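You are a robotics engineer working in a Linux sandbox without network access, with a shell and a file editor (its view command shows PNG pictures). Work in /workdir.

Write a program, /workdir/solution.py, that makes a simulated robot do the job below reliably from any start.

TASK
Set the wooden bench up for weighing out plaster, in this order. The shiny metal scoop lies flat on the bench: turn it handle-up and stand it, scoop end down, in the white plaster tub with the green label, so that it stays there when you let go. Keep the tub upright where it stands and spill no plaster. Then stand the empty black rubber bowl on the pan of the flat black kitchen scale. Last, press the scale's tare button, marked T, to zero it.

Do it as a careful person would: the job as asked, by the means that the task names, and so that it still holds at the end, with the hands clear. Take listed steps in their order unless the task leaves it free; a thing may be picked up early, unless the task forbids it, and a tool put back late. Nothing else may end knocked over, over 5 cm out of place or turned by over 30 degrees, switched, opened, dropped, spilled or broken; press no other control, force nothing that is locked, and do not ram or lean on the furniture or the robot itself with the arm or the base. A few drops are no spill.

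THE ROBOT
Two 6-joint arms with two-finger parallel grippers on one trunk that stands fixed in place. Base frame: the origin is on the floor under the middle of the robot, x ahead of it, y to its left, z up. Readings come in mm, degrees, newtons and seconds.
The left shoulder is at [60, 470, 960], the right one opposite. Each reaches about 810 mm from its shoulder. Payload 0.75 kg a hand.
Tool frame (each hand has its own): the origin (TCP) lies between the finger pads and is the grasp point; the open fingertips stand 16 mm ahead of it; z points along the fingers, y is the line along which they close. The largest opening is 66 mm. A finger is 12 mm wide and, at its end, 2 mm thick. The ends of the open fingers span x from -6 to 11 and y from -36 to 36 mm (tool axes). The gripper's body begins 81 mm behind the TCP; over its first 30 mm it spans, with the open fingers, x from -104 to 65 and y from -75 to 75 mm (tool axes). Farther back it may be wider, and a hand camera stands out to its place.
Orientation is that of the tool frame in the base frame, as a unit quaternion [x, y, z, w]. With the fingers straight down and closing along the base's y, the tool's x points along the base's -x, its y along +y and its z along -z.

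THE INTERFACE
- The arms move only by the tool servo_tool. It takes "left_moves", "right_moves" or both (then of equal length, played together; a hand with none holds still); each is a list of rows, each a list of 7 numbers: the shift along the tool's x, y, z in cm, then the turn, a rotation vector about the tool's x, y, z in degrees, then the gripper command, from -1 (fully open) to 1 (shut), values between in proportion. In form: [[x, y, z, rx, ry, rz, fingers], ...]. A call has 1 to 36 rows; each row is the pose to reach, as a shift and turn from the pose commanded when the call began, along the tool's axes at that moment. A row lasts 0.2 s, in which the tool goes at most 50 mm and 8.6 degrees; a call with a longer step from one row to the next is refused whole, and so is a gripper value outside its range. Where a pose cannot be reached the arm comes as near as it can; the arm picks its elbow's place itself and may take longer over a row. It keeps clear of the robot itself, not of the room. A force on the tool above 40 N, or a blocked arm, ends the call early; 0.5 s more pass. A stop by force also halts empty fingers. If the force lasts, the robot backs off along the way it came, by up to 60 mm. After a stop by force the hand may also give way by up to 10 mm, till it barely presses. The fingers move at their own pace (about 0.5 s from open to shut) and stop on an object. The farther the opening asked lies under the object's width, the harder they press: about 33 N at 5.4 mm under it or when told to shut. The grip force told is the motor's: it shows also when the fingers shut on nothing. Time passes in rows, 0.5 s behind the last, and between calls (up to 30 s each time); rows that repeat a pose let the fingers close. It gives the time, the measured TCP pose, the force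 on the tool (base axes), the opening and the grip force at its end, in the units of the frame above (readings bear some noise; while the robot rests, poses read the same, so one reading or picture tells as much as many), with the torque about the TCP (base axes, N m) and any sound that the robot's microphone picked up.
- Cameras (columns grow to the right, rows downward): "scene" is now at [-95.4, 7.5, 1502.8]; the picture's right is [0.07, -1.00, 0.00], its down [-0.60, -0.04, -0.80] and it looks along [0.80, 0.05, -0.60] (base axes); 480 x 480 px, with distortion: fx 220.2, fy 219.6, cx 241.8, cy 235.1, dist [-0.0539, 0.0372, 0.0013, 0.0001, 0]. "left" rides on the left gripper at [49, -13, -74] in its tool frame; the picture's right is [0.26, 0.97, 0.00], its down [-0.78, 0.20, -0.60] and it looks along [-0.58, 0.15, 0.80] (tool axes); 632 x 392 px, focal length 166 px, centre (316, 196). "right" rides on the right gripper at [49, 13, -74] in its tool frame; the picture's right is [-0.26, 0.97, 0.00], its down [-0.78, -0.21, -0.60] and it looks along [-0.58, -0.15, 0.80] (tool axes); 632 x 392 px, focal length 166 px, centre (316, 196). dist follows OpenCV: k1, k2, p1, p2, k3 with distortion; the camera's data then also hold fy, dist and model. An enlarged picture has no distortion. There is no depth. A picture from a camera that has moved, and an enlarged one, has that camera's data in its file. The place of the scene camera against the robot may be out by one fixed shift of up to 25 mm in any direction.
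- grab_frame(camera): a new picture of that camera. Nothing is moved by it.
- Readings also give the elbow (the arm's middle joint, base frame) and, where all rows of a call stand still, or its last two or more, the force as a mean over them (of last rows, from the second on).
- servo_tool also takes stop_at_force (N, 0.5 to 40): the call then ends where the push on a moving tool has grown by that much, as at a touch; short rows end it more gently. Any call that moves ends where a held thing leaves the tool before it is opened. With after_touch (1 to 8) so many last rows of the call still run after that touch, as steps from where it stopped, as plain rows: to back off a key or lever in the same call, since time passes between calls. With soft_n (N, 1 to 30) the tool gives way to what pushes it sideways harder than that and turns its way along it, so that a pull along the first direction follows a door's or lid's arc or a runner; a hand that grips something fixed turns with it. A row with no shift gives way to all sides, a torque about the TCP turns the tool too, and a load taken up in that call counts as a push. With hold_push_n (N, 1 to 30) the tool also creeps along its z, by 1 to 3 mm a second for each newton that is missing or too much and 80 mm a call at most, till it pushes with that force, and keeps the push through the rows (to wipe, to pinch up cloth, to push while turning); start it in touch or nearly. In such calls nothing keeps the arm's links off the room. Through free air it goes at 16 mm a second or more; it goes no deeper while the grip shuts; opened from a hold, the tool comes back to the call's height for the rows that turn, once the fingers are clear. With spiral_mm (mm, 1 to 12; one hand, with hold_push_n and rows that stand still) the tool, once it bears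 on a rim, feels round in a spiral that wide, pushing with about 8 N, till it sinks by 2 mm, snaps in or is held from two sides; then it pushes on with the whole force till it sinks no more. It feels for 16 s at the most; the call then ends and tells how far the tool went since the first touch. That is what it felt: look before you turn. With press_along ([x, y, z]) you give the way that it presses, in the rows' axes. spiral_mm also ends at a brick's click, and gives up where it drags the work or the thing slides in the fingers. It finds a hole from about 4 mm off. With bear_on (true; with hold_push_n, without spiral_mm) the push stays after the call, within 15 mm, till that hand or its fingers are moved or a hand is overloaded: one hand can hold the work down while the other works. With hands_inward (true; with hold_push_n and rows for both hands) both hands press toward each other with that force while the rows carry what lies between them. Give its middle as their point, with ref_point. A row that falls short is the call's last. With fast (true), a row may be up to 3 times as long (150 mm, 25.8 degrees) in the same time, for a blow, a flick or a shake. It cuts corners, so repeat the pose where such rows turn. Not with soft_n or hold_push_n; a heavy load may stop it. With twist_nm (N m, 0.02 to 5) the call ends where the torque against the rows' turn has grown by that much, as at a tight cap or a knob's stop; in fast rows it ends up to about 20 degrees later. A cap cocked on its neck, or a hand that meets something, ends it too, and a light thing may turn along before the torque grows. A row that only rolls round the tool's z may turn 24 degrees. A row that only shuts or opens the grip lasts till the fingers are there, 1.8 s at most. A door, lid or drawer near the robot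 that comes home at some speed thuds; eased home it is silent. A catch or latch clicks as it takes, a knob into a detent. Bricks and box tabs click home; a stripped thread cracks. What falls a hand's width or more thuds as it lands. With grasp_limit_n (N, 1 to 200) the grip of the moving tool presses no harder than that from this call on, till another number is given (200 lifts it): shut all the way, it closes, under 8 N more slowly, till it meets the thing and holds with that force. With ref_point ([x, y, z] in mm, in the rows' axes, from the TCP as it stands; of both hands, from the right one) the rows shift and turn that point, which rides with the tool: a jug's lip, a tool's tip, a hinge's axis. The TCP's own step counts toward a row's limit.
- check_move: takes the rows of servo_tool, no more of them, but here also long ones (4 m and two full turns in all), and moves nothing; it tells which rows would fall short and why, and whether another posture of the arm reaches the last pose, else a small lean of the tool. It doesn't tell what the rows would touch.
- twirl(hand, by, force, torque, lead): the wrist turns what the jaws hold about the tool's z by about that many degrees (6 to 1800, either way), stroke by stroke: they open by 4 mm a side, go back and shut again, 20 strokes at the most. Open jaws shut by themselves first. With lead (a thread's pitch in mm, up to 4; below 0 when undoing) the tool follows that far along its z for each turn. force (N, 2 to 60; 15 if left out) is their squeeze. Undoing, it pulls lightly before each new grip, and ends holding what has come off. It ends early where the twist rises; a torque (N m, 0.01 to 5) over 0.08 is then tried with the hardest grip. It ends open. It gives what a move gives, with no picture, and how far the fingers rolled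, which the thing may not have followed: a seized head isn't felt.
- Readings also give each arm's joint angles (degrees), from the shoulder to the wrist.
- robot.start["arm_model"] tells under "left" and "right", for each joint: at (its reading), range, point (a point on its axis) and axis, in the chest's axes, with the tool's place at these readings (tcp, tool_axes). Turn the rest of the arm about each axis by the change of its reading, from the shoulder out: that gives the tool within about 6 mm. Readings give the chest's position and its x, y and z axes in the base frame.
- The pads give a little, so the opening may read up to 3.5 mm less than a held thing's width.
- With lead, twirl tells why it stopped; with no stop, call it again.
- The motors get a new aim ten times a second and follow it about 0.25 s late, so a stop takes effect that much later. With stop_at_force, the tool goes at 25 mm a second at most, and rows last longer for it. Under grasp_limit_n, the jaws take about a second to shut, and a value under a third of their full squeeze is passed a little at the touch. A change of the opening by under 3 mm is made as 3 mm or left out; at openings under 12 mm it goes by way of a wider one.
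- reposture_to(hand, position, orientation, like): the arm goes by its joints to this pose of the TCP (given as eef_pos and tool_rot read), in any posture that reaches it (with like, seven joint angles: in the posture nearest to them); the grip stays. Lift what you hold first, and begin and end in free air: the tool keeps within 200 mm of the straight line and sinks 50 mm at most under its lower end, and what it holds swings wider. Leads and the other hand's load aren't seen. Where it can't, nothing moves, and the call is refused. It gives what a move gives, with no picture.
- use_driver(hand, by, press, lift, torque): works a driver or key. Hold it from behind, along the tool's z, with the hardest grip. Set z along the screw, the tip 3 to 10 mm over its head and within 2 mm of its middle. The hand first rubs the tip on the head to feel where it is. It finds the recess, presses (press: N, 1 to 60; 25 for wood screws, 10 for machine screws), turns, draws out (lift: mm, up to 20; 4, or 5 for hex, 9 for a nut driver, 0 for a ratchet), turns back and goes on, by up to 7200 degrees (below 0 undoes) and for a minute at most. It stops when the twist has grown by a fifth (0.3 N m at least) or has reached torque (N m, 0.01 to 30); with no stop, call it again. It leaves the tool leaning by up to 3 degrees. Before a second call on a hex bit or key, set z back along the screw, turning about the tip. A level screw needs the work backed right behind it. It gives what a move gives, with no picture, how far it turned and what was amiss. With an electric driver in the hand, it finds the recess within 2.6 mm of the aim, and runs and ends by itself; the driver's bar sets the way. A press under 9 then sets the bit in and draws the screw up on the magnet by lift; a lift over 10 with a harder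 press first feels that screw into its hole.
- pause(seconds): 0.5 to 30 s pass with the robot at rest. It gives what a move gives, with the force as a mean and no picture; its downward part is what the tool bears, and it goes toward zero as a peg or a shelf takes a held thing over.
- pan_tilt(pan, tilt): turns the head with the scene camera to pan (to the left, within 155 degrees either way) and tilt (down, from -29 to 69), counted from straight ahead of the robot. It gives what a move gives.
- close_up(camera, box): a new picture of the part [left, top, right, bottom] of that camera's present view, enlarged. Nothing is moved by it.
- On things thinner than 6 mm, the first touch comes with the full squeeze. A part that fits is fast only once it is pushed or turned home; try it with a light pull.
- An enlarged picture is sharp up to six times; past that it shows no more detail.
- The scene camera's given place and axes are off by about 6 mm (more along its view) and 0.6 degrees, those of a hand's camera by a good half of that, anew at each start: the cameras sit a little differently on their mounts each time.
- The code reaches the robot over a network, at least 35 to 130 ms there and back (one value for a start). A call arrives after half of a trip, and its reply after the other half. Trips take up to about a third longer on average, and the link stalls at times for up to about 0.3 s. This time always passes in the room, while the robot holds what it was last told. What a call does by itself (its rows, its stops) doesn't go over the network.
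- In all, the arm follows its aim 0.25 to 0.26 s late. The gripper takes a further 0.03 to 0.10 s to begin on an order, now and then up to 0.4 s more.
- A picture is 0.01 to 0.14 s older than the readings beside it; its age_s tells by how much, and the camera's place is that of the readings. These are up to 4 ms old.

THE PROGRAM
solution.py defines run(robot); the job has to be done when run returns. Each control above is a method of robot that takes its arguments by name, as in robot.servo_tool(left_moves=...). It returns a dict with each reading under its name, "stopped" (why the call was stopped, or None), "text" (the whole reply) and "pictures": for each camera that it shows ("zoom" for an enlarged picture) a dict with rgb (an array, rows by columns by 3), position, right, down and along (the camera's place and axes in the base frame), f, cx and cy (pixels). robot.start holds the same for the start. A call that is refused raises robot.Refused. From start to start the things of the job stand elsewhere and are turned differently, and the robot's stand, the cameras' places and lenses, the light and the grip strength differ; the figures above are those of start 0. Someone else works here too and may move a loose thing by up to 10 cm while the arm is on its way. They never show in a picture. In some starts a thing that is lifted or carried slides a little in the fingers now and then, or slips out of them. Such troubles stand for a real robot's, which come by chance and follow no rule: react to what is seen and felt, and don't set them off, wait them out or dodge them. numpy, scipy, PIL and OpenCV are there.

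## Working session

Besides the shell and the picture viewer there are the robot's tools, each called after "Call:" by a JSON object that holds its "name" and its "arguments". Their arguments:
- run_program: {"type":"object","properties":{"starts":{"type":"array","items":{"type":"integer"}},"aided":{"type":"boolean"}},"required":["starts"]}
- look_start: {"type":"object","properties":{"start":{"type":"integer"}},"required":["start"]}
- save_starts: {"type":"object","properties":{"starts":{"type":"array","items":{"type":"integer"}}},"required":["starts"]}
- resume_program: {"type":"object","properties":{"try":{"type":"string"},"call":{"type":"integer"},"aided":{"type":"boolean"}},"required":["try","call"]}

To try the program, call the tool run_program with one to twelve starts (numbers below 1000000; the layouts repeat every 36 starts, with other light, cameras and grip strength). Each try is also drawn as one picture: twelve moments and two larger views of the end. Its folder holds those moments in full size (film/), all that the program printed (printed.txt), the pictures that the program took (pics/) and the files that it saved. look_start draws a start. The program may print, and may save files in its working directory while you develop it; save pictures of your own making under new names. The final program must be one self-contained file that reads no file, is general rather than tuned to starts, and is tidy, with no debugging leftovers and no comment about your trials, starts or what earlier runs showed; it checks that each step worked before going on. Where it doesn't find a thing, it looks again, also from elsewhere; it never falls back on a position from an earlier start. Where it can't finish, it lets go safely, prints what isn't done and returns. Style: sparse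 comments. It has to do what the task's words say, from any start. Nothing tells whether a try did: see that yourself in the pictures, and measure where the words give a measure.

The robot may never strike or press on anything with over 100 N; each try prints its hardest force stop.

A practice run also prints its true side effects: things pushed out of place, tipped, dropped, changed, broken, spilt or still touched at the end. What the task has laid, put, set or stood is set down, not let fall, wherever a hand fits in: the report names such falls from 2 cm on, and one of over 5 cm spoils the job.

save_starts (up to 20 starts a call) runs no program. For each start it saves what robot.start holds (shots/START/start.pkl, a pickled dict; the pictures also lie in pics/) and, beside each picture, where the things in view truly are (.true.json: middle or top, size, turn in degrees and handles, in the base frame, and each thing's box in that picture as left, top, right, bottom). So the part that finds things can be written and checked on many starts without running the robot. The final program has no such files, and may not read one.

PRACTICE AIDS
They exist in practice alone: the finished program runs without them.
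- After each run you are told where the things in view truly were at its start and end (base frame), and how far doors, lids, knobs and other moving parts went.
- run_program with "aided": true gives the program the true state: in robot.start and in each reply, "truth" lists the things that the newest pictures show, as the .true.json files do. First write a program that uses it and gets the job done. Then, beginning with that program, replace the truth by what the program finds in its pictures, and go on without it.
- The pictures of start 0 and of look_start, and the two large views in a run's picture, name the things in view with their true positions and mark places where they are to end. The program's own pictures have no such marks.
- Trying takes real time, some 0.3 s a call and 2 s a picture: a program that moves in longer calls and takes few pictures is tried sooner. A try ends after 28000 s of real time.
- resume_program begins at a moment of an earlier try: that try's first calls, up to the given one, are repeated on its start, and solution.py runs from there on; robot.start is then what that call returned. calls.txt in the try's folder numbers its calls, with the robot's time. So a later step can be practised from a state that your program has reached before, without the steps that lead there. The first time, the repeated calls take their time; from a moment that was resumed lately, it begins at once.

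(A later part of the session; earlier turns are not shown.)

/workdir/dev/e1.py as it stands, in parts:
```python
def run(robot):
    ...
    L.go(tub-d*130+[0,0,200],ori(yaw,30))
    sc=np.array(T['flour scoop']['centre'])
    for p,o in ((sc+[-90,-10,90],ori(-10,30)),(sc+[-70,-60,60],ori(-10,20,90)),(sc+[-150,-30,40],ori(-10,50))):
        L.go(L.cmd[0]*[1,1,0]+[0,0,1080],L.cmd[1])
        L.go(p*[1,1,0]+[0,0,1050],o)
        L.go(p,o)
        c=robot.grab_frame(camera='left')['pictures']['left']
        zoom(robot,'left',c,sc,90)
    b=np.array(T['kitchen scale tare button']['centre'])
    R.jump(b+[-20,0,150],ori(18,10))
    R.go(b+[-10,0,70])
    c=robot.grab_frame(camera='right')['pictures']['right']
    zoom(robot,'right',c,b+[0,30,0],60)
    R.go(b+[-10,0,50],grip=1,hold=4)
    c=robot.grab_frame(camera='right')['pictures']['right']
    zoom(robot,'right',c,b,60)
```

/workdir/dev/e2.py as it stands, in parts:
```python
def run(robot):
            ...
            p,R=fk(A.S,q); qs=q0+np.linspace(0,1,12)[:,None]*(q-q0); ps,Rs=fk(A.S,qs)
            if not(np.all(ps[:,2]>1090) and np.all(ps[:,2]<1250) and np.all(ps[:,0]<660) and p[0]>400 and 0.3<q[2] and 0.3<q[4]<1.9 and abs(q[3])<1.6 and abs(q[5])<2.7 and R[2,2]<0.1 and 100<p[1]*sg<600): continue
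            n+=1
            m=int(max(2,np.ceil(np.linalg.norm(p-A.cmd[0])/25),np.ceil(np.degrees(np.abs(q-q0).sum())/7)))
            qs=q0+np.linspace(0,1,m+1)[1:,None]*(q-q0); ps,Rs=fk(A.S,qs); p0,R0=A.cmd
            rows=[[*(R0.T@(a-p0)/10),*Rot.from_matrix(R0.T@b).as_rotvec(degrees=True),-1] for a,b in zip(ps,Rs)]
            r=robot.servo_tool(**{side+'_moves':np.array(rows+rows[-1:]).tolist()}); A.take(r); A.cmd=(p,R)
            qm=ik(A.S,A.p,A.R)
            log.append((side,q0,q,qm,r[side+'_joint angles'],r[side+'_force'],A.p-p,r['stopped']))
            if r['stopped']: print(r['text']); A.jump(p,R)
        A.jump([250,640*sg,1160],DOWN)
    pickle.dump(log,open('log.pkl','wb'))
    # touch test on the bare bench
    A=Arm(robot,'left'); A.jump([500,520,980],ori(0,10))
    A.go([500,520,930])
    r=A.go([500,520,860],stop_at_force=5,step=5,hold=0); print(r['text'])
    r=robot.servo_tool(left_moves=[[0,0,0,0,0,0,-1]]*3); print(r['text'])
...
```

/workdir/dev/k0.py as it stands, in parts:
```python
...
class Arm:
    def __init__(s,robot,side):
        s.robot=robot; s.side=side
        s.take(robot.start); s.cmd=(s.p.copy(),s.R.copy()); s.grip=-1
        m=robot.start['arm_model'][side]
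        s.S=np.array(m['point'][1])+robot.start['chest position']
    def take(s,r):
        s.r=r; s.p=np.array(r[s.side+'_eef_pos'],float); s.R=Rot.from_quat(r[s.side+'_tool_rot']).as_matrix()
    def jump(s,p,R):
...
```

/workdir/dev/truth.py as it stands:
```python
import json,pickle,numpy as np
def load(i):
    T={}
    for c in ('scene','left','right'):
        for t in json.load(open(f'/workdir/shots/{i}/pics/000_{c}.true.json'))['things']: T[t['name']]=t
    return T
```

```bash
cd /workdir/dev; cat > p0_head.py <<'E'
"""Stand the scoop in the plaster tub, put the bowl on the scale and tare the scale."""
import itertools
from dataclasses import dataclass, field

import cv2
import numpy as np
from scipy.spatial.transform import Rotation

# Lengths are in mm, angles in radians.
DEG = np.pi / 180
UP = np.array([0.0, 0.0, 1.0])
BENCH_Z = 880.0


class Failed(Exception):
    """A step could not be done."""


def unit(v):
    return v / np.linalg.norm(v, axis=-1, keepdims=True)


def wrap(a):
    return (a + np.pi) % (2 * np.pi) - np.pi


def rot_z(a):
    c, s, o = np.cos(a), np.sin(a), np.zeros(np.shape(a))
    return np.stack([c, -s, o, s, c, o, o, o, o + 1], -1).reshape(np.shape(a) + (3, 3))


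def rot_y(a):
    c, s, o = np.cos(a), np.sin(a), np.zeros(np.shape(a))
    return np.stack([c, o, s, o, o + 1, o, -s, o, c], -1).reshape(np.shape(a) + (3, 3))


def rot(vector):
    return Rotation.from_rotvec(vector).as_matrix()


def rotvec(matrix):
    return Rotation.from_matrix(matrix).as_rotvec()


def heading(v):
    return np.arctan2(v[1], v[0])


def frame(y, z):
    return np.stack([np.cross(y, z), y, z], -1)


def pointing(yaw, tilt):
    """Tool axes with the fingers swung out from straight down by tilt, toward yaw."""
    return rot_z(yaw) @ rot_y(np.pi - tilt)


@dataclass
class Pose:
    p: np.ndarray
    R: np.ndarray = field(default_factory=lambda: np.eye(3))

    def __matmul__(self, other):
        return Pose(self.p + self.R @ other.p, self.R @ other.R)

    def __call__(self, points):
        return self.p + np.asarray(points, float) @ self.R.T

    def inverse(self):
        return Pose(-self.R.T @ self.p, self.R.T)

    def shifted(self, by):
        return Pose(self.p + by, self.R)

    def backed(self, by):
        return self.shifted(-by * self.R[:, 2])


E
cat > p3_arm.py <<'E'
# ---------------------------------------------------------------- arms

UPPER_ARM, FOREARM, HAND = 305.9, 300.0, 200.0
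JOINT_ZERO = np.array([0, 11.3, -11.3, 0, 0, 0]) * DEG
JOINT_LOW = np.array([-170, -60, 0, -168, -100, -170]) * DEG
JOINT_HIGH = np.array([170, 78, 150, 168, 121, 170]) * DEG
# Friction and weight leave each joint this far off its command, by the way it last turned.
LAG_RISING = np.array([-0.15, 0.15, 0.0, -0.2, 0.0, -0.2]) * DEG
LAG_FALLING = np.array([0.15, 2.0, 0.95, 0.3, 0.45, 0.17]) * DEG
WIDEST = 66.0


def hand_points(opening):
    """Points on the hull of the hand in tool axes; the first four are the fingertips."""
    w = opening / 2
    points = [(x, s * (w + out), z)
              for out, z, xs in ((2, 16, (-6, 11)), (20, -20, (-12, 16)), (42, -52, (-18, 20)))
              for x in xs for s in (-1, 1)]
    points += [(x, y, z) for x in (-40, 0, 40) for y in (-75, -38, 0, 38, 75) for z in (-81, -115)]
    points += [(x, y, z) for x in (-104, -72, 65) for y in (-35, 0, 35) for z in (-81, -115)]
    points += [(55, -15, -62), (55, 15, -62)]
    points += [(45 * np.cos(a), 45 * np.sin(a), z) for a in np.arange(8) * 45 * DEG for z in (-160, -215)]
    return np.array(points, float)


def clearance(points, posts):
    """Least distance of each set of points from the bench and from posts (x, y, radius, top)."""
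    gap = points[..., 2] - BENCH_Z
    for x, y, radius, top in posts:
        side = np.hypot(points[..., 0] - x, points[..., 1] - y) - radius
        over = points[..., 2] - top
        outside = np.hypot(np.maximum(side, 0), np.maximum(over, 0))
        gap = np.minimum(gap, outside + np.minimum(np.maximum(side, over), 0))
    return gap.min(-1)


class Arm:
    """One arm, moved along joint paths with the lag of its soft joints fed forward."""

    def __init__(self, robot, side):
        self.robot, self.side = robot, side
        start = robot.start
        self.shoulder = np.add(start["chest position"], start["arm_model"][side]["point"][1])
        self.signs = np.array([-1, 1, 1, -1, 1, -1]) if side == "left" else np.ones(6)
        self.read(start)
        self.aim = self.pose
        self.aim_known = False
        self.rising = np.zeros(6, bool)
        self.extra_lag = np.zeros(6)
        self.opening = WIDEST

    def read(self, reply):
        side = self.side
        self.reply = reply
        self.pose = Pose(np.array(reply[side + "_eef_pos"], float),
                         Rotation.from_quat(reply[side + "_tool_rot"]).as_matrix())
        self.q = np.delete(reply[side + "_joint angles"], 2) * self.signs * DEG + JOINT_ZERO
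        self.width = reply[side + "_width"]

    def forward(self, q):
        upper = rot_z(q[..., 0]) @ rot_y(q[..., 1])
        fore = upper @ rot_y(q[..., 2])
        tool = fore @ rot_z(q[..., 3]) @ rot_y(q[..., 4]) @ rot_z(q[..., 5])
        return self.shoulder + UPPER_ARM * upper[..., 2] + FOREARM * fore[..., 2] + HAND * tool[..., 2], tool

    def stretch(self, pose):
        return np.linalg.norm(pose.backed(HAND).p - self.shoulder)

    def joints(self, pose, near=None):
        """Elbow-up joint angles, with the wrist bent forward or as near to `near` as can be."""
        wrist = pose.backed(HAND).p - self.shoulder
        span = min(np.linalg.norm(wrist), UPPER_ARM + FOREARM - 1.5)
        yaw, slope = heading(wrist), np.arccos(unit(wrist)[2])
        inner, outer = (np.arccos((a * a + span * span - b * b) / (2 * a * span))
                        for a, b in ((UPPER_ARM, FOREARM), (FOREARM, UPPER_ARM)))
        m = (rot_z(yaw) @ rot_y(slope + outer)).T @ pose.R
        q = np.array([yaw, slope - inner, inner + outer, np.arctan2(m[1, 2], m[0, 2]),
                      np.arccos(np.clip(m[2, 2], -1, 1)), np.arctan2(m[2, 1], -m[2, 0])])
        if near is None:
            return q
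        options = [near + wrap(c - near) for c in (q, q * [1, 1, 1, 1, -1, 1] + [0, 0, 0, np.pi, 0, np.pi])]
        return min(options, key=lambda c: np.abs(c - near).sum())

    def strain(self, *poses):
        """How awkward these poses are to pass through in turn: 0 if easy, inf if out of reach."""
        cost, q = 0.0, None
        for pose in poses:
            q, stretch = self.joints(pose, q), self.stretch(pose)
            margin = np.minimum(q - JOINT_LOW, JOINT_HIGH - q)[3:].min()
            if stretch > 598 or margin < 0:
                return np.inf
            cost = max(cost, max(0, (stretch - 565) / 15) ** 2 + max(0, 2 - margin / (7 * DEG)) ** 2
                       + max(0, 4 - abs(q[4]) / (7 * DEG)) ** 2)
        return cost

    def follow(self, path, step=30.0, turn=6.0, **options):
        """Run along the joint path. False if a force ended the move early."""
        begin, commands = self.q, []
        for before, q in zip([begin, *path], path):
            self.rising = np.where(np.abs(q - before) > 0.03 * DEG, q > before, self.rising)
            lag = np.where(self.rising, LAG_RISING, LAG_FALLING)
            commands.append(q - lag - self.extra_lag * np.exp(-np.abs(q - begin) / (10 * DEG)))
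        poses = [self.aim]
        for p, R in zip(*self.forward(np.array(commands))):
            last = poses[-1]
            spin = rotvec(last.R.T @ R)
            n = int(max(np.linalg.norm(p - last.p) / step, np.linalg.norm(spin) / (turn * DEG))) + 1
            poses += [Pose(last.p + (p - last.p) * k / n, last.R @ rot(spin * k / n)) for k in range(1, n + 1)]
        poses = poses[1:] + poses[-1:]
        for i in range(0, len(poses), 28):
            if not self.send(poses[i:i + 28], **options):
                return False
        lag = np.where(self.rising, LAG_RISING, LAG_FALLING)
        found = np.clip(self.q - commands[-1] - lag, -0.8 * DEG, 0.8 * DEG) * [1, 1, 1, 0, 1, 0]
        self.extra_lag = np.where(np.abs(self.q - begin) > 0.2 * DEG, found, self.extra_lag)
        return True

    def send(self, poses, **options):
        back = self.aim.inverse()
        grip = 1 - 2 * self.opening / WIDEST
        rows = [[*(step.p / 10), *(rotvec(step.R) / DEG), grip] for step in (back @ pose for pose in poses)]
        self.read(self.robot.servo_tool(**{self.side + "_moves": np.array(rows).tolist()}, **options))
        if self.reply["stopped"]:
            self.aim, self.aim_known = self.pose, False
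            return False
        self.aim = poses[-1]
        return True

    def reposture(self, q):
        """Go to these joints by an absolute move, after which the commanded pose is known."""
        p, R = self.forward(q)
        like = np.insert((q - JOINT_ZERO) * self.signs / DEG, 2, 0)
        self.read(self.robot.reposture_to(hand=self.side, position=p.tolist(), like=like.tolist(),
                                          orientation=Rotation.from_matrix(R).as_quat().tolist()))
        self.aim, self.aim_known = Pose(p, R), not self.reply["stopped"]
        self.extra_lag = np.zeros(6)

    def fingers(self, opening, **options):
        self.opening = opening
        self.send([self.aim] * 3, **options)

    def line(self, goal, step=20.0, **options):
        begin, spin = self.pose, rotvec(self.pose.R.T @ goal.R)
        n = int(max(np.linalg.norm(goal.p - begin.p) / (0.8 * step), np.linalg.norm(spin) / (4 * DEG))) + 1
        path = [self.q]
        for k in range(1, n + 1):
            between = Pose(begin.p + (goal.p - begin.p) * k / n, begin.R @ rot(spin * k / n))
            path.append(self.joints(between, path[-1]))
        return self.follow(path[1:], **options)

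    def reach(self, goal, within=3.0):
        """Go straight to the goal and work off what the joints fall short by."""
        for _ in range(3):
            self.line(goal)
            if np.linalg.norm(self.pose.p - goal.p) < within:
                break

    def travel(self, goal, posts, load=None):
        """Swing over to the goal, arching as high as it takes to clear the posts."""
        if not self.aim_known:
            self.reposture(self.q)
        points = hand_points(self.width)
        if load is not None:
            points = np.vstack([points, load])
        q = self.joints(goal)
        for _ in range(3):
            if self.follow(self.arch(q, posts, points)) and np.abs(self.q - q).max() < 25 * DEG:
                return
            self.reposture(self.q)
        raise Failed(f"the {self.side} arm is held up on its way")

    def arch(self, goal, posts, points):
        def path(n, raised, folded):
            t = np.linspace(0, 1, n + 1)[:, None]
            bump = np.sin(np.pi * t) * np.array([0, -raised, folded, 0, 0, 0])
            return self.q + (goal - self.q) * t * t * (3 - 2 * t) + bump

        def cost(shape):
            p, R = self.forward(path(24, *shape))
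            swept = p[:, None] + points @ R.transpose(0, 2, 1)
            gaps = clearance(swept, posts)
            wanted = np.minimum(45, np.minimum(gaps[0] + 4 * np.arange(25), gaps[-1] + 4 * np.arange(25)[::-1]))
            beyond = swept[..., 0].max() - swept[[0, -1], :, 0].max()
            return max(0, (wanted - gaps).max()) + 0.3 * max(0, beyond) + (shape[0] + abs(shape[1])) / (8 * DEG)

        shape = min(itertools.product(np.arange(0, 50, 5) * DEG, np.arange(-20, 41, 10) * DEG), key=cost)
        p, R = self.forward(path(24, *shape))
        pace = max(np.linalg.norm(np.diff(p, axis=0), axis=1).max() / 28,
                   np.linalg.norm(rotvec(R[:-1].transpose(0, 2, 1) @ R[1:]), axis=1).max() / (5.5 * DEG))
        return path(int(24 * pace) + 2, *shape)[1:]


E
cat > p4_plan.py <<'E'
# ---------------------------------------------------------------- grasp planning

HANDLE_GRIP = np.array([62.0, 0.0, 25.0])
SCOOP_HULL = np.array([(x, y, z) for x in (-60, -20, 21) for y, z in ((-37, 41), (37, 41), (-25, 3), (25, 3))]
                      + [(-110, 0, 10), (-95, -25, 15), (-95, 25, 15), (110, 0, 25)], float)
SCOOP_UPRIGHT = rot_y(-np.pi / 2)
TUB_HEIGHT, BOWL_HEIGHT, RIM_RADIUS, SCALE_HEIGHT = 100.0, 60.0, 60.0, 18.0
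BOWL_HULL = np.array([(r * np.cos(a), r * np.sin(a), z) for a in np.arange(10) * 36 * DEG
                      for r, z in ((52, 0), (RIM_RADIUS, BOWL_HEIGHT))])
PAN = np.array([18.0, 0.0, SCALE_HEIGHT])
BUTTON = np.array([-86.0, -55.0, SCALE_HEIGHT + 3])


def crowding(poses, points, posts, wanted=25.0):
    """A cost for coming nearer than wanted to the bench or the posts."""
    gap = min(clearance(pose(points), posts) for pose in poses)
    return np.inf if gap < 4 else max(0, (wanted - gap) / 7) ** 2


def scoop_in_tub(tub, yaw, height):
    """The upright scoop with its tip at this height over the middle of the tub's foot."""
    R = rot_z(yaw) @ SCOOP_UPRIGHT
    return Pose(tub.p + height * UP - R @ [-110, 0, 20], R)


def plan_standing(arm, tub, held, posts):
    """Cost and yaw of the best way to stand the scoop in the tub; held is the scoop in tool axes."""
    best, grip = (np.inf, 0.0), held.inverse()
    outward = heading(tub.p - arm.shoulder)
    twist = heading((SCOOP_UPRIGHT @ grip.R)[:, 2])
    for swing in np.arange(-50, 31, 5) * DEG:
        yaw = outward + swing - twist
        over, down = (scoop_in_tub(tub, yaw, height) @ grip for height in (TUB_HEIGHT + 15, 5))
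        cost = arm.strain(over, down) + abs(swing + 25 * DEG) / (20 * DEG)
        if cost < best[0]:
            best = min(best, (cost + crowding([down], hand_points(50), posts), yaw))
    return best


def handle_grip(pitch, lean):
    """The tool in the scoop's axes, pitched toward the scoop end and leaning about the handle."""
    R = rot([lean, 0, 0]) @ pointing(0.0, -pitch)
    return Pose(HANDLE_GRIP, R).backed(2 + 8 * abs(np.sin(lean)))


def handle_opening(lean):
    return float(np.interp(abs(lean), [0, 35 * DEG], [56, 36]))


def grip_cost(arm, scoop, pitch, lean, posts):
    grip = scoop @ handle_grip(pitch, lean)
    cost = arm.strain(grip, grip.backed(50)) + (lean / (14 * DEG)) ** 2
    if np.isfinite(cost):
        cost += crowding([grip, grip.backed(25), grip.backed(50)], hand_points(handle_opening(lean))[8:], posts)
    return cost


def plan_scoop(arm, scoop, tub, posts):
    """Cost, pitch and lean of the best grip from which the scoop can go straight into the tub."""
    best = (np.inf, 0.0, 0.0)
    for pitch in np.arange(0, 36, 5) * DEG:
        standing = plan_standing(arm, tub, handle_grip(pitch, 0.0).inverse(), posts)[0]
        standing += abs(pitch - 15 * DEG) / (20 * DEG)
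        for lean in np.arange(-25, 26, 5) * DEG:
            if standing < best[0]:
                best = min(best, (standing + grip_cost(arm, scoop, pitch, lean, posts), pitch, lean))
    return best


def plan_any_grip(arm, scoop, posts):
    return min((grip_cost(arm, scoop, pitch, lean, posts) + (pitch / (25 * DEG)) ** 2, pitch, lean)
               for pitch in np.arange(-50, 41, 5) * DEG for lean in np.arange(-40, 41, 5) * DEG)


def plan_laying(arm, scoop, held, tub, posts, is_bare):
    """A bare place to lay the scoop down in, from which it can go straight into the tub."""
    options = []
    for x, y, yaw in itertools.product(range(520, 621, 25), range(-150, 151, 50), np.arange(-180, 180, 20) * DEG):
        place = Pose(np.array([x, scoop.p[1] + y, scoop.p[2]]), rot_z(yaw))
        tool = place @ held.inverse()
        cost = arm.strain(tool, tool.backed(50))
        if cost < 4 and is_bare(place(SCOOP_HULL)):
            cost += crowding([tool], hand_points(50)[8:], posts, 35)
            cost += crowding([place.shifted(50 * UP)], SCOOP_HULL, posts, 50)
            cost += abs(wrap(yaw - heading(scoop.R[:, 0]))) / (90 * DEG) + np.linalg.norm(place.p - scoop.p) / 150
            options.append((cost + grip_cost(arm, place, 10 * DEG, 0.0, posts), len(options), place))
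    for cost, _, place in sorted(options)[:5]:
        if np.isfinite(cost + plan_scoop(arm, place, tub, posts)[0]):
            return place
    raise Failed("no place to lay the scoop down for a better grip")


def rim_grip(azimuth, swing, lean):
    """The tool on the bowl's wall, swung along the wall and leaning out from it."""
    out = rot_z(azimuth)[:, 0]
    down = -np.cos(lean) * UP - np.sin(lean) * out
    across = np.cos(lean) * out - np.sin(lean) * UP
    along = rot(across * swing) @ down
    return Pose(54 * out + (BOWL_HEIGHT - 14) * UP, frame(across, along))


def plan_setting(arm, scale, held, posts):
    """Cost and tool pose of the best way to stand the held bowl on the pan."""
    best = (np.inf, 0, None)
    for i in range(24):
        tool = Pose(scale(PAN), rot_z(i * 15 * DEG)) @ held.inverse()
        cost = arm.strain(tool, tool.shifted(35 * UP), tool.backed(50)) + (arm.joints(tool)[5] / (150 * DEG)) ** 2
        if cost < best[0]:
            best = min(best, (cost + crowding([tool, tool.backed(50)], hand_points(45)[4:], posts, 30), i, tool))
    return best[0], best[2]


def plan_bowl(arm, bowl, scale, posts):
    """The best grip on the bowl's wall, in the bowl's axes."""
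    options = []
    for azimuth, swing, lean, flip in itertools.product(
            np.arange(0, 360, 10) * DEG, np.arange(-55, 56, 5) * DEG, (6 * DEG, 12 * DEG, 18 * DEG), (0.0, np.pi)):
        grip = rim_grip(azimuth, swing, lean) @ Pose(np.zeros(3), rot_z(flip))
        tool = bowl @ grip
        if arm.stretch(tool) < 598 and tool.R[2, 0] < 0.2:
            cost = arm.strain(tool, tool.backed(60)) + (swing / (25 * DEG)) ** 2 + ((lean - 6 * DEG) / (8 * DEG)) ** 2
            cost += (arm.joints(tool)[5] / (150 * DEG)) ** 2
            options.append((cost, len(options), grip))
    best = (np.inf, 0, None)
    for cost, i, grip in sorted(options):
        if cost >= best[0]:
            break
        tool = bowl @ grip
        cost += crowding([tool, tool.backed(60)], hand_points(45)[4:], posts, 30)
        if cost < best[0]:
            best = min(best, (cost + plan_setting(arm, scale, grip.inverse(), posts)[0], i, grip))
    if best[2] is None:
        raise Failed("the bowl is out of reach")
    return best[2]


def plan_press(arm, scale, posts):
    """The tool with its shut fingertips on the tare button."""
    button = scale(BUTTON)
    options = []
    for tilt, roll in itertools.product(np.arange(0, 41, 5) * DEG, np.arange(-60, 61, 30) * DEG):
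        R = pointing(heading(button - arm.shoulder), tilt) @ rot_z(roll)
        tool = Pose(button - R @ [2.5, 0, 16], R)
        cost = arm.strain(tool, tool.shifted(70 * UP)) + (tilt / (10 * DEG)) ** 2 + abs(roll)
        options.append((cost + crowding([tool], hand_points(0)[4:], posts), len(options), tool))
    cost, _, tool = min(options)
    if not np.isfinite(cost):
        raise Failed("the tare button is out of reach")
    return tool


E
cat > t_plan.py <<'E'
import pickle,time,sys
exec(open('p0_head.py').read()+open('p3_arm.py').read()+open('p4_plan.py').read())
from truth import load
class Rb: pass
def poses(T):
    f=lambda t,yaw:Pose(np.array([*t['centre'][:2],880.]),rot_z(yaw*DEG))
    sc=f(T['flour scoop'],T['flour scoop']['yaw']); tub=f(T['plaster tub'],0.); bowl=f(T['rubber bowl'],0.)
    p=T['kitchen scale pan']['top']; scale=Pose(np.array([p[0]-18,p[1],880.]))
    return sc,tub,bowl,scale
np.set_printoptions(precision=0,suppress=True)
for i in range(36):
    r=Rb(); r.start=pickle.load(open(f'../shots/{i}/start.pkl','rb'))
    L=Arm(r,'left'); R=Arm(r,'right')
    if i==0: print(L.forward(L.q)[0]-L.pose.p,R.forward(R.q)[0]-R.pose.p, (L.joints(L.pose)-L.q)/DEG)
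    sc,tub,bowl,scale=poses(load(i))
    pt=(*tub.p[:2],60,980); pb=(*bowl.p[:2],60,940)
    t0=time.time()
    c,a,b=plan_scoop(L,sc,tub,[pt,pb]); o=f'{i} scoop {c:.1f} a{a/DEG:.0f} b{b/DEG:.0f} q{L.joints(sc@handle_grip(a,b))/DEG}'
    if c>9:
        c,a,b=plan_any_grip(L,sc,[pt,pb]); o+=f' ANY {c:.1f} a{a/DEG:.0f} b{b/DEG:.0f}'
        pl=plan_laying(L,sc,handle_grip(a,b).inverse(),tub,[pt,pb],lambda P:P[:,0].min()>465)
        c,a,b=plan_scoop(L,pl,tub,[pt,pb]); o+=f' lay {pl.p} {heading(pl.R[:,0])/DEG:.0f} -> {c:.1f} a{a/DEG:.0f} b{b/DEG:.0f}'
    c,yaw=plan_standing(L,tub,handle_grip(a,b).inverse(),[pt,pb]); o+=f' stand {c:.1f} {L.joints(scoop_in_tub(tub,yaw,115)@handle_grip(a,b))/DEG}'
    t1=time.time()
    ps=(*tub.p[:2],75,1110)
    g=plan_bowl(R,bowl,scale,[ps]); c,tool=plan_setting(R,scale,g.inverse(),[ps]); w=bowl@g
    o+=f'\n    bowl az{heading(g.p)/DEG:.0f} tilt {np.arccos(-g.R[2,2])/DEG:.0f} lean {np.arcsin(abs(g.R[2,1]))/DEG:.0f} D{R.stretch(w):.0f} q{R.joints(w)/DEG} set {c:.1f} {R.joints(tool)/DEG} press {R.joints(plan_press(R,scale,[(*scale(PAN)[:2],60,958)]))/DEG} t {t1-t0:.1f} {time.time()-t1:.1f}'
    print(o)
E
python3 t_plan.py
```

```text
[-0. -0. -0.] [ 0.  0. -0.] [ 0. -0.  0.  0. -0. -0.]
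0 scoop 1.5 a0 b5 q[-19.  52.  47.   2.  77.  65.] stand 0.6 [-22.  50.  38. -86.  28.  85.]
    bowl az170 tilt 16 lean 6 D563 q[ 38.  52.  43.   6.  69. -44.] set 0.0 [27. 39. 63. -4. 62. -7.] press [18. 31. 80. -0. 69.  0.] t 0.0 0.5
1 scoop 0.0 a15 b0 q[-32.  33.  80.  16.  62. 107.] stand 0.0 [-24.  38.  48. -61.  39.  64.]
    bowl az150 tilt 31 lean 6 D567 q[ 37.  55.  42.   8.  54. -28.] set 0.0 [27. 32. 78. -6. 40. -1.] press [18. 31. 80. -0. 69.  0.] t 0.0 0.4
2 scoop 2.2 a5 b-15 q[  -6.   52.   46.    3.   66. -119.] stand 0.4 [-20.  47.  39. -73.  29.  74.]
    bowl az150 tilt 35 lean 6 D567 q[ 38.  56.  41.  11.  48. -29.] set 0.0 [29. 43. 62. -7. 40.  2.] press [22. 43. 60.  0. 77. -0.] t 0.0 0.4
3 scoop 0.0 a15 b0 q[  -7.   34.   78.  -12.   57. -134.] stand 0.0 [-30.  29.  62. -67.  38.  72.]
    bowl az-100 tilt 21 lean 6 D568 q[ 34.  54.  41. -10.  67.  48.] set 0.0 [14. 36. 69.  3. 55.  8.] press [18. 31. 80. -0. 69.  0.] t 0.0 0.5
4 scoop 0.0 a15 b0 q[  -6.   25.   92.   -8.   49. -152.] stand 0.0 [-17.  35.  53. -63.  39.  67.]
    bowl az-80 tilt 26 lean 6 D571 q[ 44.  56.  39. -10.  61.  38.] set 0.0 [22. 44. 56.  8. 55. -5.] press [30. 38. 68. -0. 74. -0.] t 0.0 0.4
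5 scoop inf a0 b-25 q[-14.  76.   8. -10. 119.  66.] ANY 7.7 a-20 b35 lay [570. 377. 880.] -100 -> 0.0 a15 b0 stand 0.0 [-27.  39.  47. -60.  40.  64.]
    bowl az-90 tilt 31 lean 6 D575 q[ 32.  58.  37. -13.  57.  38.] set 0.0 [11. 43. 61. 10. 47. -7.] press [16. 40. 65. -0. 75.  0.] t 0.2 0.4
6 scoop 1.3 a0 b10 q[-28.  41.  66.   8.  66.  42.] stand 0.0 [-22.  41.  54. -97.  36.  98.]
    bowl az-90 tilt 26 lean 6 D573 q[ 36.  56.  38. -11.  62.  40.] set 0.0 [12. 36. 71.  9. 49. -6.] press [18. 31. 80.  0. 69. -0.] t 0.0 0.4
7 scoop 1.9 a35 b10 q[  -9.   25.  100.  -29.   24. -154.] stand 0.0 [-22.  21.  62. -36.  54.  45.]
    bowl az-70 tilt 45 lean 6 D577 q[ 41.  62.  36. -17.  40.  33.] set 0.1 [ 19.  38.  74.  34.  29. -38.] press [30. 38. 68. -0. 74.  0.] t 0.0 0.3
8 scoop 0.0 a15 b0 q[-22.  46.  58.  15.  72. 104.] stand 0.0 [-24.  25.  69. -70.  38.  76.]
    bowl az160 tilt 31 lean 6 D573 q[ 39.  57.  38.  13.  57. -37.] set 0.0 [ 30.  48.  51. -10.  52.   8.] press [21. 45. 57. -0. 78. -0.] t 0.0 0.4
9 scoop 1.4 a15 b-15 q[ -8.  57.  38. -13.  68. -94.] stand 0.0 [-26.  24.  69. -70.  38.  76.]
    bowl az150 tilt 40 lean 6 D568 q[ 33.  58.  41.  18.  44. -38.] set 0.1 [ 31.  32.  82. -29.  31.  34.] press [18. 31. 80. -0. 69.  0.] t 0.0 0.4
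10 scoop 0.9 a0 b5 q[-14.  51.  48.   3.  77.  48.] stand 0.0 [ -19.   12.   96. -110.   43.  117.]
    bowl az150 tilt 45 lean 6 D569 q[ 36.  59.  40.  20.  38. -37.] set 0.1 [ 37.  36.  78. -41.  30.  48.] press [24. 34. 75. -0. 71.  0.] t 0.0 0.4
11 scoop 3.8 a0 b-15 q[-14.  52.  46.  -7.  68. -64.] stand 1.6 [-26.  53.  32. -81.  28.  80.]
    bowl az140 tilt 55 lean 6 D578 q[ 30.  65.  35.  28.  29. -41.] set 0.3 [ 31.  40.  76. -65.  27.  74.] press [16. 40. 65. -0. 75. -0.] t 0.0 0.3
12 scoop inf a0 b-25 q[-13.  74.   8. -24.  92. -14.] ANY 1.9 a-30 b-5 lay [570. 289. 880.] 80 -> 0.4 a10 b0 stand 0.1 [-24.  45.  39. -66.  38.  68.]
    bowl az160 tilt 16 lean 6 D559 q[ 39.  51.  45.   3.  68. -32.] set 0.0 [28. 42. 58. -7. 65.  5.] press [18. 31. 80. -0. 69.  0.] t 0.2 0.5
13 scoop 1.4 a0 b0 q[-13.  31.  81.  -0.  67. 123.] stand 0.6 [-22.  50.  37. -86.  28.  85.]
    bowl az-70 tilt 35 lean 6 D565 q[ 48.  56.  42. -15.  49.  36.] set 0.0 [23. 38. 71.  5. 36.  1.] press [30. 38. 68. -0. 74. -0.] t 0.0 0.4
14 scoop 0.0 a15 b0 q[-25.  40.  68.  16.  70.  93.] stand 0.0 [-28.  23.  71. -71.  38.  77.]
    bowl az-90 tilt 26 lean 6 D565 q[ 36.  54.  42. -11.  60.  41.] set 0.0 [12. 36. 71.  9. 49. -6.] press [18. 31. 80. -0. 69.  0.] t 0.0 0.4
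15 scoop inf a0 b-25 q[ -3.  75.   8. -24.  91. -15.] ANY 3.0 a-40 b-5 lay [570. 342. 880.] 80 -> 0.3 a10 b0 stand 0.1 [-15.  45.  40. -67.  38.  68.]
    bowl az-70 tilt 55 lean 6 D574 q[ 40.  64.  37. -29.  28.  43.] set 0.3 [ 15.  43.  72.  65.  35. -78.] press [30. 38. 68. -0. 74.  0.] t 0.3 0.3
16 scoop 0.4 a15 b5 q[-22.  54.  44.   2.  66. 156.] stand 0.3 [-27.  42.  42. -52.  35.  55.]
    bowl az-80 tilt 40 lean 6 D567 q[ 29.  58.  41. -11.  42.  27.] set 0.0 [11. 47. 58.  7. 36. -1.] press [15. 46. 55.  0. 74. -0.] t 0.0 0.4
17 scoop 1.0 a0 b5 q[-14.  52.  46.  -1.  77. 106.] stand 0.0 [ -21.   26.   77. -107.   39.  111.]
    bowl az170 tilt 16 lean 6 D562 q[ 48.  52.  44.   3.  68. -34.] set 0.0 [32. 44. 54. -5. 67. -2.] press [24. 34. 75.  0. 71. -0.] t 0.0 0.5
18 scoop 3.1 a0 b15 q[-22.  50.  51.   4.  65.  74.] stand 0.0 [-23.  40.  55. -97.  36.  99.]
    bowl az-100 tilt 21 lean 6 D571 q[ 34.  55.  39. -10.  68.  48.] set 0.0 [14. 36. 69.  3. 55.  8.] press [18. 31. 80.  0. 69. -0.] t 0.0 0.4
19 scoop inf a0 b-25 q[  4.  74.   8. -23.  89. -23.] ANY 1.6 a-30 b-5 lay [595. 456. 880.] 100 -> 0.0 a15 b0 stand 0.0 [-11.  24.  69. -70.  38.  76.]
    bowl az-70 tilt 56 lean 12 D586 q[ 40.  68.  30. -21.  29.  40.] set 0.2 [ 15.  46.  67.  59.  27. -58.] press [27. 48. 51.  0. 81.  0.] t 0.3 0.3
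20 scoop 0.8 a5 b0 q[ -19.   47.   55.   -5.   77. -107.] stand 0.3 [-16.  46.  41. -75.  29.  75.]
    bowl az160 tilt 46 lean 12 D571 q[ 43.  60.  39.  19.  37. -43.] set 0.0 [ 37.  46.  61. -32.  33.  28.] press [27. 48. 52. -0. 81.  0.] t 0.0 0.4
21 scoop 0.0 a15 b0 q[ -4.  42.  65. -16.  75. -81.] stand 0.0 [-23.  40.  45. -60.  40.  63.]
    bowl az150 tilt 46 lean 12 D570 q[ 32.  60.  39.  20.  37. -44.] set 0.1 [ 29.  40.  71. -38.  31.  36.] press [16. 41. 63.  0. 76. -0.] t 0.0 0.4
22 scoop 0.8 a10 b10 q[-22.  52.  46.  -3.  67. 146.] stand 0.0 [-27.  24.  73. -83.  37.  89.]
    bowl az-80 tilt 21 lean 6 D567 q[35. 54. 41. -3. 64. 27.] set 0.0 [13. 37. 67.  6. 56.  2.] press [18. 31. 80.  0. 69. -0.] t 0.0 0.5
23 scoop 1.0 a30 b-5 q[-20.  38.  76.  17.  39. 158.] stand 0.0 [-24.  23.  62. -42.  49.  50.]
    bowl az-70 tilt 31 lean 6 D568 q[39. 56. 41. -6. 53. 23.] set 0.0 [23. 40. 65.  5. 45.  2.] press [30. 38. 68.  0. 74.  0.] t 0.0 0.4
24 scoop 0.6 a10 b5 q[-35.  52.  46.   7.  73. 114.] stand 0.2 [-32.  46.  39. -66.  38.  67.]
    bowl az-110 tilt 12 lean 6 D559 q[22. 51. 46. -2. 72. 43.] set 0.0 [ 2. 37. 65.  5. 67.  6.] press [ 5. 27. 85. -0. 68. -0.] t 0.0 0.5
25 scoop 0.1 a15 b0 q[  -5.   31.   83.  -11.   54. -140.] stand 0.1 [-24.  43.  40. -57.  41.  60.]
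    bowl az-80 tilt 16 lean 6 D561 q[32. 52. 45. -0. 68. 22.] set 0.0 [13. 48. 48.  1. 68. 19.] press [16. 40. 65. -0. 75. -0.] t 0.0 0.5
26 scoop 2.3 a0 b-15 q[  2.  56.  39.  -5.  71. -69.] stand 0.0 [ -17.   35.   63. -101.   36.  104.]
    bowl az160 tilt 35 lean 6 D570 q[ 44.  57.  40.  13.  50. -34.] set 0.0 [ 32.  46.  57.  -0.  42. -10.] press [27. 48. 51. -0. 81.  0.] t 0.0 0.4
27 scoop 1.9 a0 b15 q[-27.  38.  71.  -2.  56.  98.] stand 0.0 [ -27.   28.   75. -106.   39.  110.]
    bowl az-80 tilt 31 lean 6 D563 q[ 36.  54.  43. -10.  53.  32.] set 0.0 [19. 35. 74.  1. 41. 11.] press [24. 34. 75.  0. 71.  0.] t 0.0 0.4
28 scoop 4.4 a0 b-20 q[ -5.  59.  36. -17.  75. -30.] stand 0.3 [-23.  49.  40. -88.  28.  87.]
    bowl az-70 tilt 41 lean 12 D569 q[ 52.  58.  40. -17.  43.  45.] set 0.0 [21. 36. 76. 18. 28. -7.] press [30. 38. 68.  0. 74.  0.] t 0.0 0.4
29 scoop 0.1 a15 b-5 q[  1.  49.  53. -16.  78. -71.] stand 0.0 [-24.  34.  54. -64.  39.  68.]
    bowl az-80 tilt 31 lean 6 D567 q[33. 55. 41. -8. 54. 27.] set 0.0 [13. 32. 78.  6. 40.  2.] press [18. 31. 80.  0. 69.  0.] t 0.0 0.4
30 scoop 0.2 a15 b5 q[-26.  48.  55.  15.  82.  55.] stand 0.0 [-29.  26.  67. -69.  38.  75.]
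    bowl az-80 tilt 35 lean 6 D569 q[ 32.  57.  40. -10.  49.  28.] set 0.0 [13. 30. 83.  6. 32.  2.] press [18. 31. 80.  0. 69. -0.] t 0.0 0.4
31 scoop 5.7 a0 b20 q[-15.  58.  37.  10.  68.  60.] stand 2.2 [-17.  55.  29. -79.  28.  78.]
    bowl az-80 tilt 46 lean 12 D574 q[ 34.  61.  37. -15.  37.  37.] set 0.0 [ 12.  42.  68.  35.  31. -32.] press [22. 43. 59. -0. 77.  0.] t 0.0 0.4
32 scoop 8.3 a0 b-25 q[ -3.  67.  20.  -3.  68. -83.] stand 0.0 [ -21.   22.   83. -108.   40.  114.]
    bowl az150 tilt 55 lean 6 D574 q[ 35.  63.  37.  35.  31. -51.] set 0.2 [ 37.  48.  63. -60.  39.  73.] press [22. 43. 60. -0. 77. -0.] t 0.0 0.3
33 scoop 0.4 a15 b0 q[ -11.   54.   44.  -10.   71. -138.] stand 0.4 [-27.  44.  39. -51.  35.  53.]
    bowl az150 tilt 40 lean 6 D575 q[ 30.  60.  37.  20.  47. -41.] set 0.0 [24. 36. 75. -1. 28. -7.] press [16. 40. 65. -0. 75.  0.] t 0.0 0.3
34 scoop 5.6 a0 b20 q[-23.  62.  28.  16.  77.  36.] stand 0.0 [ -24.   34.   65. -102.   37.  105.]
    bowl az160 tilt 26 lean 6 D572 q[ 36.  56.  39.  10.  62. -39.] set 0.0 [26. 45. 55. -7. 55.  2.] press [16. 40. 65.  0. 75. -0.] t 0.0 0.4
35 scoop 5.5 a0 b-25 q[-12.  59.  35. -24.  79. -13.] stand 0.0 [ -22.   24.   80. -108.   39.  113.]
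    bowl az-90 tilt 21 lean 6 D573 q[40. 56. 38. -9. 67. 44.] set 0.0 [18. 41. 61.  5. 58.  2.] press [24. 34. 75.  0. 71. -0.] t 0.0 0.4
```

```bash
cd /workdir/dev; cat > aided.py <<'E'
import pickle
REC=[]
np.set_printoptions(precision=1,suppress=True,linewidth=200)
def project(c,P):
    P=np.asarray(P,float)-c['position']; z=np.maximum(P@c['along'],5); x=P@c['right']/z; y=P@c['down']/z
    if 'dist' in c:
        k1,k2,p1,p2,k3=c['dist']; r2=x*x+y*y; g=1+k1*r2+k2*r2**2+k3*r2**3
        x,y=x*g+2*p1*x*y+p2*(r2+2*x*x),y*g+p1*(r2+2*y*y)+2*p2*x*y
    return np.stack([c['f']*x+c['cx'],c.get('fy',c['f'])*y+c['cy']],-1)
class Job:
    def __init__(s,robot):
        s.robot=robot; s.L=Arm(robot,'left'); s.R=Arm(robot,'right'); s.T={}; s.note(robot.start)
    def note(s,r):
        for t in r.get('truth',[]): s.T[t['name']]=t
    def rec(s,tag,name,pic,r):
        s.note(r); p=dict(pic); p['png']=cv2.imencode('.png',p.pop('rgb'))[1]
        REC.append(dict(tag=tag,cam=name,pic=p,truth=dict(s.T),arms={a.side:(a.pose.p,a.pose.R,a.width,a.q) for a in (s.L,s.R)}))
        pickle.dump(REC,open('rec.pkl','wb'))
    def snap(s,tag,name):
        r=s.robot.grab_frame(camera=name); c=r['pictures'][name]; s.rec(tag,name,c,r); return c
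    def zoom(s,tag,name,c,P,m):
        P=np.asarray(P,float).reshape(-1,3)
        P=np.vstack([P+d for d in m*np.array([[1,0,0],[-1,0,0],[0,1,0],[0,-1,0]])])
        uv=project(c,P); h,w=c['rgb'].shape[:2]
        lo=np.clip(uv.min(0),0,[w-10,h-10]); hi=np.clip(uv.max(0),lo+10,[w,h])
        r=s.robot.close_up(camera=name,box=[int(lo[0]),int(lo[1]),int(hi[0]),int(hi[1])]); s.rec(tag+'_z',name,r['pictures']['zoom'],r)
    def pose(s,n):
        if n=='scale':
            p=s.T['kitchen scale pan']['top']; return Pose(np.array([p[0]-18,p[1],880.]))
        t=s.T[{'scoop':'flour scoop','tub':'plaster tub','bowl':'rubber bowl'}[n]]
        return Pose(np.array([*t['centre'][:2],880.]),rot_z(t['yaw']*DEG if n=='scoop' else 0.))
    def say(s,tag,a,goal=None):
        r=a.reply
        print(tag,a.side,'t',r['clock'],'p',a.pose.p,'err',None if goal is None else (a.pose.p-goal.p,rotvec(a.pose.R@goal.R.T)/DEG),'w',a.width,r[a.side+'_grasp_force'],'F',r[a.side+'_force'],(r['stopped'] or '')[:70],[l for l in r['text'].split('\n') if 'sound' in l or 'hear' in l])
    def tr(s,n):
        t=s.T[n]; print('   truth',n,t.get('centre'),t.get('yaw'),t.get('tilt'),t.get('foot_top_z'),t.get('handles'),t.get('now'))
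    def posts(s):
        return [(*s.pose('tub').p[:2],60,980),(*s.pose('bowl').p[:2],60,940)]
    def park(s,a,posts):
        a.travel(Pose(np.array([250,640 if a.side=='left' else -640,1150.]),pointing(0.,0.)),posts)
    def pick(s,a,b):
        L=s.L; sc=s.pose('scoop'); g=sc@handle_grip(a,b)
        looks=[g.backed(bk).shifted(-f*sc.R[:,0]+up*UP) for bk in (90,70,110) for f in (70,40,0) for up in (0,)]
        look=min(enumerate(looks),key=lambda e:L.strain(e[1])+e[0]*0.7+crowding([e[1]],hand_points(66),s.posts(),40))[1]
        L.opening=66; L.travel(look,s.posts()); s.say('look',L,look)
        c=s.snap('scoop_look','left'); s.zoom('scoop_look','left',c,sc(SCOOP_HULL),35)
        sc=s.pose('scoop'); g=sc@handle_grip(a,b)
        L.opening=handle_opening(b); L.reach(g.backed(45)); s.say('hover',L,g.backed(45))
        c=s.snap('scoop_hover','left'); s.zoom('scoop_hover','left',c,sc(SCOOP_HULL),20)
        sc=s.pose('scoop'); g=sc@handle_grip(a,b)
        L.reach(g); s.say('grip',L,g); s.snap('scoop_at','left')
        L.fingers(0); s.say('shut',L); s.snap('scoop_shut','left'); s.tr('flour scoop')
        held=L.pose.inverse()@sc
        up=g.backed(40).shifted(25*UP)
        if L.stretch(up)>597: up=g.backed(55)
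        L.line(up); s.say('lift',L,up); s.snap('scoop_lift','left'); s.zoom('scoop_lift','scene',s.c,(L.pose@held)(SCOOP_HULL),50); s.tr('flour scoop')
        return held
    def run(s):
        robot,L,R=s.robot,s.L,s.R
        for a in (L,R):
            a.reposture(a.joints(Pose(np.array([250,640 if a.side=='left' else -640,1150.]),pointing(0.,0.))))
        robot.pan_tilt(pan=0,tilt=42); s.c=c=s.snap('survey','scene')
        s.zoom('survey','scene',c,[[440,-520,880],[440,560,880],[800,0,1000]],0)
        for n,m in (('scoop',140),('tub',110),('bowl',110),('scale',150)):
            s.zoom('s_'+n,'scene',c,[s.pose(n).p,s.pose(n).p+[0,0,60]],m)
        tub=s.pose('tub')
        cost,a,b=plan_scoop(L,s.pose('scoop'),tub,s.posts()); print('plan',cost,a/DEG,b/DEG)
        if cost>9:
            cost,a,b=plan_any_grip(L,s.pose('scoop'),s.posts()); print('any',cost,a/DEG,b/DEG)
            held=s.pick(a,b)
            pl=plan_laying(L,s.pose('scoop'),held,tub,s.posts(),lambda P:P[:,0].min()>480); t=pl@held.inverse()
            L.travel(t.shifted(45*UP),s.posts(),held(SCOOP_HULL)); L.line(t.shifted(25*UP)); s.snap('scoop_carry','left')
            L.line(t.shifted(-10*UP),stop_at_force=4); s.say('laid',L,t)
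            L.fingers(handle_opening(b)); L.line(L.pose.backed(70)); s.snap('scoop_laid','left'); s.tr('flour scoop')
            cost,a,b=plan_scoop(L,s.pose('scoop'),tub,s.posts()); print('plan',cost,a/DEG,b/DEG)
        held=s.pick(a,b); grip=held.inverse()
        cost,yaw=plan_standing(L,tub,held,s.posts())
        over=scoop_in_tub(tub,yaw,125)@grip
        near=over.backed(70)
        L.travel(near,s.posts(),held(SCOOP_HULL)); s.say('near',L,near)
        d=unit((tub.p-R.shoulder)*[1,1,0]); w=Pose(tub.p-d*260+190*UP,pointing(heading(d),75*DEG))
        R.travel(w,s.posts()); s.say('watch',R,w)
        for tag,goal in (('near',None),('over',over)):
            if goal is not None:
                tub=s.pose('tub'); goal=scoop_in_tub(tub,yaw,120)@grip; L.reach(goal); s.say(tag,L,goal)
            P=np.vstack([(L.pose@held)(SCOOP_HULL),tub.p])
            s.snap(tag,'left'); s.zoom(tag,'scene',c,P,70); k=s.snap(tag,'right'); s.zoom(tag,'right',k,P,70); s.tr('flour scoop'); print('   expect',(L.pose@held)([[0,0,21],[65,0,25]]))
        tub=s.pose('tub')
        L.line(scoop_in_tub(tub,yaw,105)@grip)
        goal=scoop_in_tub(tub,yaw,-15)@grip
        L.line(goal,stop_at_force=4); s.say('down',L,goal); print('   tip',(L.pose@held)([-110,0,10]))
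        s.snap('down','left'); s.zoom('down','scene',c,P,70); s.snap('down','right'); s.tr('flour scoop'); s.tr('plaster tub')
        L.fingers(30); s.snap('open','right'); s.tr('flour scoop')
        L.fingers(66); L.line(L.pose.backed(90).shifted(20*UP)); s.say('back',L)
        s.snap('stood','left'); s.zoom('stood','scene',c,P,70); s.snap('stood','right'); s.tr('flour scoop'); s.tr('plaster tub')
        tall=[(*s.pose('tub').p[:2],75,1110)]
        s.park(L,tall)
        s.zoom('stood2','scene',c,P,70)
        bowl,scale=s.pose('bowl'),s.pose('scale')
        g=plan_bowl(R,bowl,scale,tall); t=bowl@g
        look=t.backed(90); R.travel(look,tall+s.posts()); s.say('look',R,look)
        k=s.snap('bowl_look','right'); s.zoom('bowl_look','right',k,bowl(BOWL_HULL),35)
        bowl=s.pose('bowl'); t=bowl@g
        R.opening=45; R.reach(t.backed(50)); s.snap('bowl_hover','right')
        bowl=s.pose('bowl'); t=bowl@g
        R.reach(t); s.say('grip',R,t); s.snap('bowl_at','right')
        R.fingers(0); s.say('shut',R); s.snap('bowl_shut','right'); s.tr('rubber bowl')
        held=R.pose.inverse()@bowl
        R.line(t.backed(30).shifted(30*UP)); s.say('lift',R); s.snap('bowl_lift','right'); s.tr('rubber bowl')
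        s.zoom('bowl_lift','scene',c,(R.pose@held)(BOWL_HULL),60)
        cost,t=plan_setting(R,scale,held,tall)
        R.travel(t.shifted(35*UP),tall+[(*scale.p[:2],130,900)],held(BOWL_HULL)); R.reach(t.shifted(25*UP)); s.say('overpan',R,t.shifted(25*UP))
        s.snap('bowl_over','right'); s.zoom('bowl_over','scene',c,scale.p,150); s.tr('rubber bowl')
        R.line(t.shifted(-15*UP),stop_at_force=4); s.say('set',R,t); s.snap('bowl_down','right'); s.tr('rubber bowl')
        R.fingers(45); R.line(R.pose.backed(70)); s.snap('bowl_set','right'); s.tr('rubber bowl')
        posts=tall+[(*s.pose('bowl').p[:2],60,958)]
        t=plan_press(R,s.pose('scale'),posts)
        look=t.shifted(70*UP+[25,0,0]); R.opening=66
        R.travel(look,posts); k=s.snap('tare_look','right'); s.zoom('tare_look','right',k,scale([[-86,-55,18],[-86,30,18]]),40)
        R.opening=0; R.reach(t.shifted(35*UP)); R.reach(t.shifted(15*UP)); s.say('hover',R,t.shifted(15*UP))
        k=s.snap('tare_hover','right'); s.zoom('tare_hover','right',k,scale([[-86,-55,18],[-86,30,18]]),40)
        for f in (6,12):
            R.line(t.shifted(-30*UP),stop_at_force=f); s.say('press',R,t); print(R.reply['text'][-300:]); s.snap('tare_press','right'); s.tr('kitchen scale tare button')
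            R.line(t.shifted(40*UP)); R.reposture(R.q); R.reach(t.shifted(15*UP)); s.snap('tare_after','right')
        R.line(t.shifted(90*UP)); s.park(R,posts)
        s.zoom('end_scale','scene',c,scale.p,150); s.zoom('end','scene',c,[[440,-520,880],[440,560,880],[800,0,1000]],0)
def run(robot):
    Job(robot).run()
E
cat p0_head.py p3_arm.py p4_plan.py aided.py > ../solution.py
```

```text
(no output)
```

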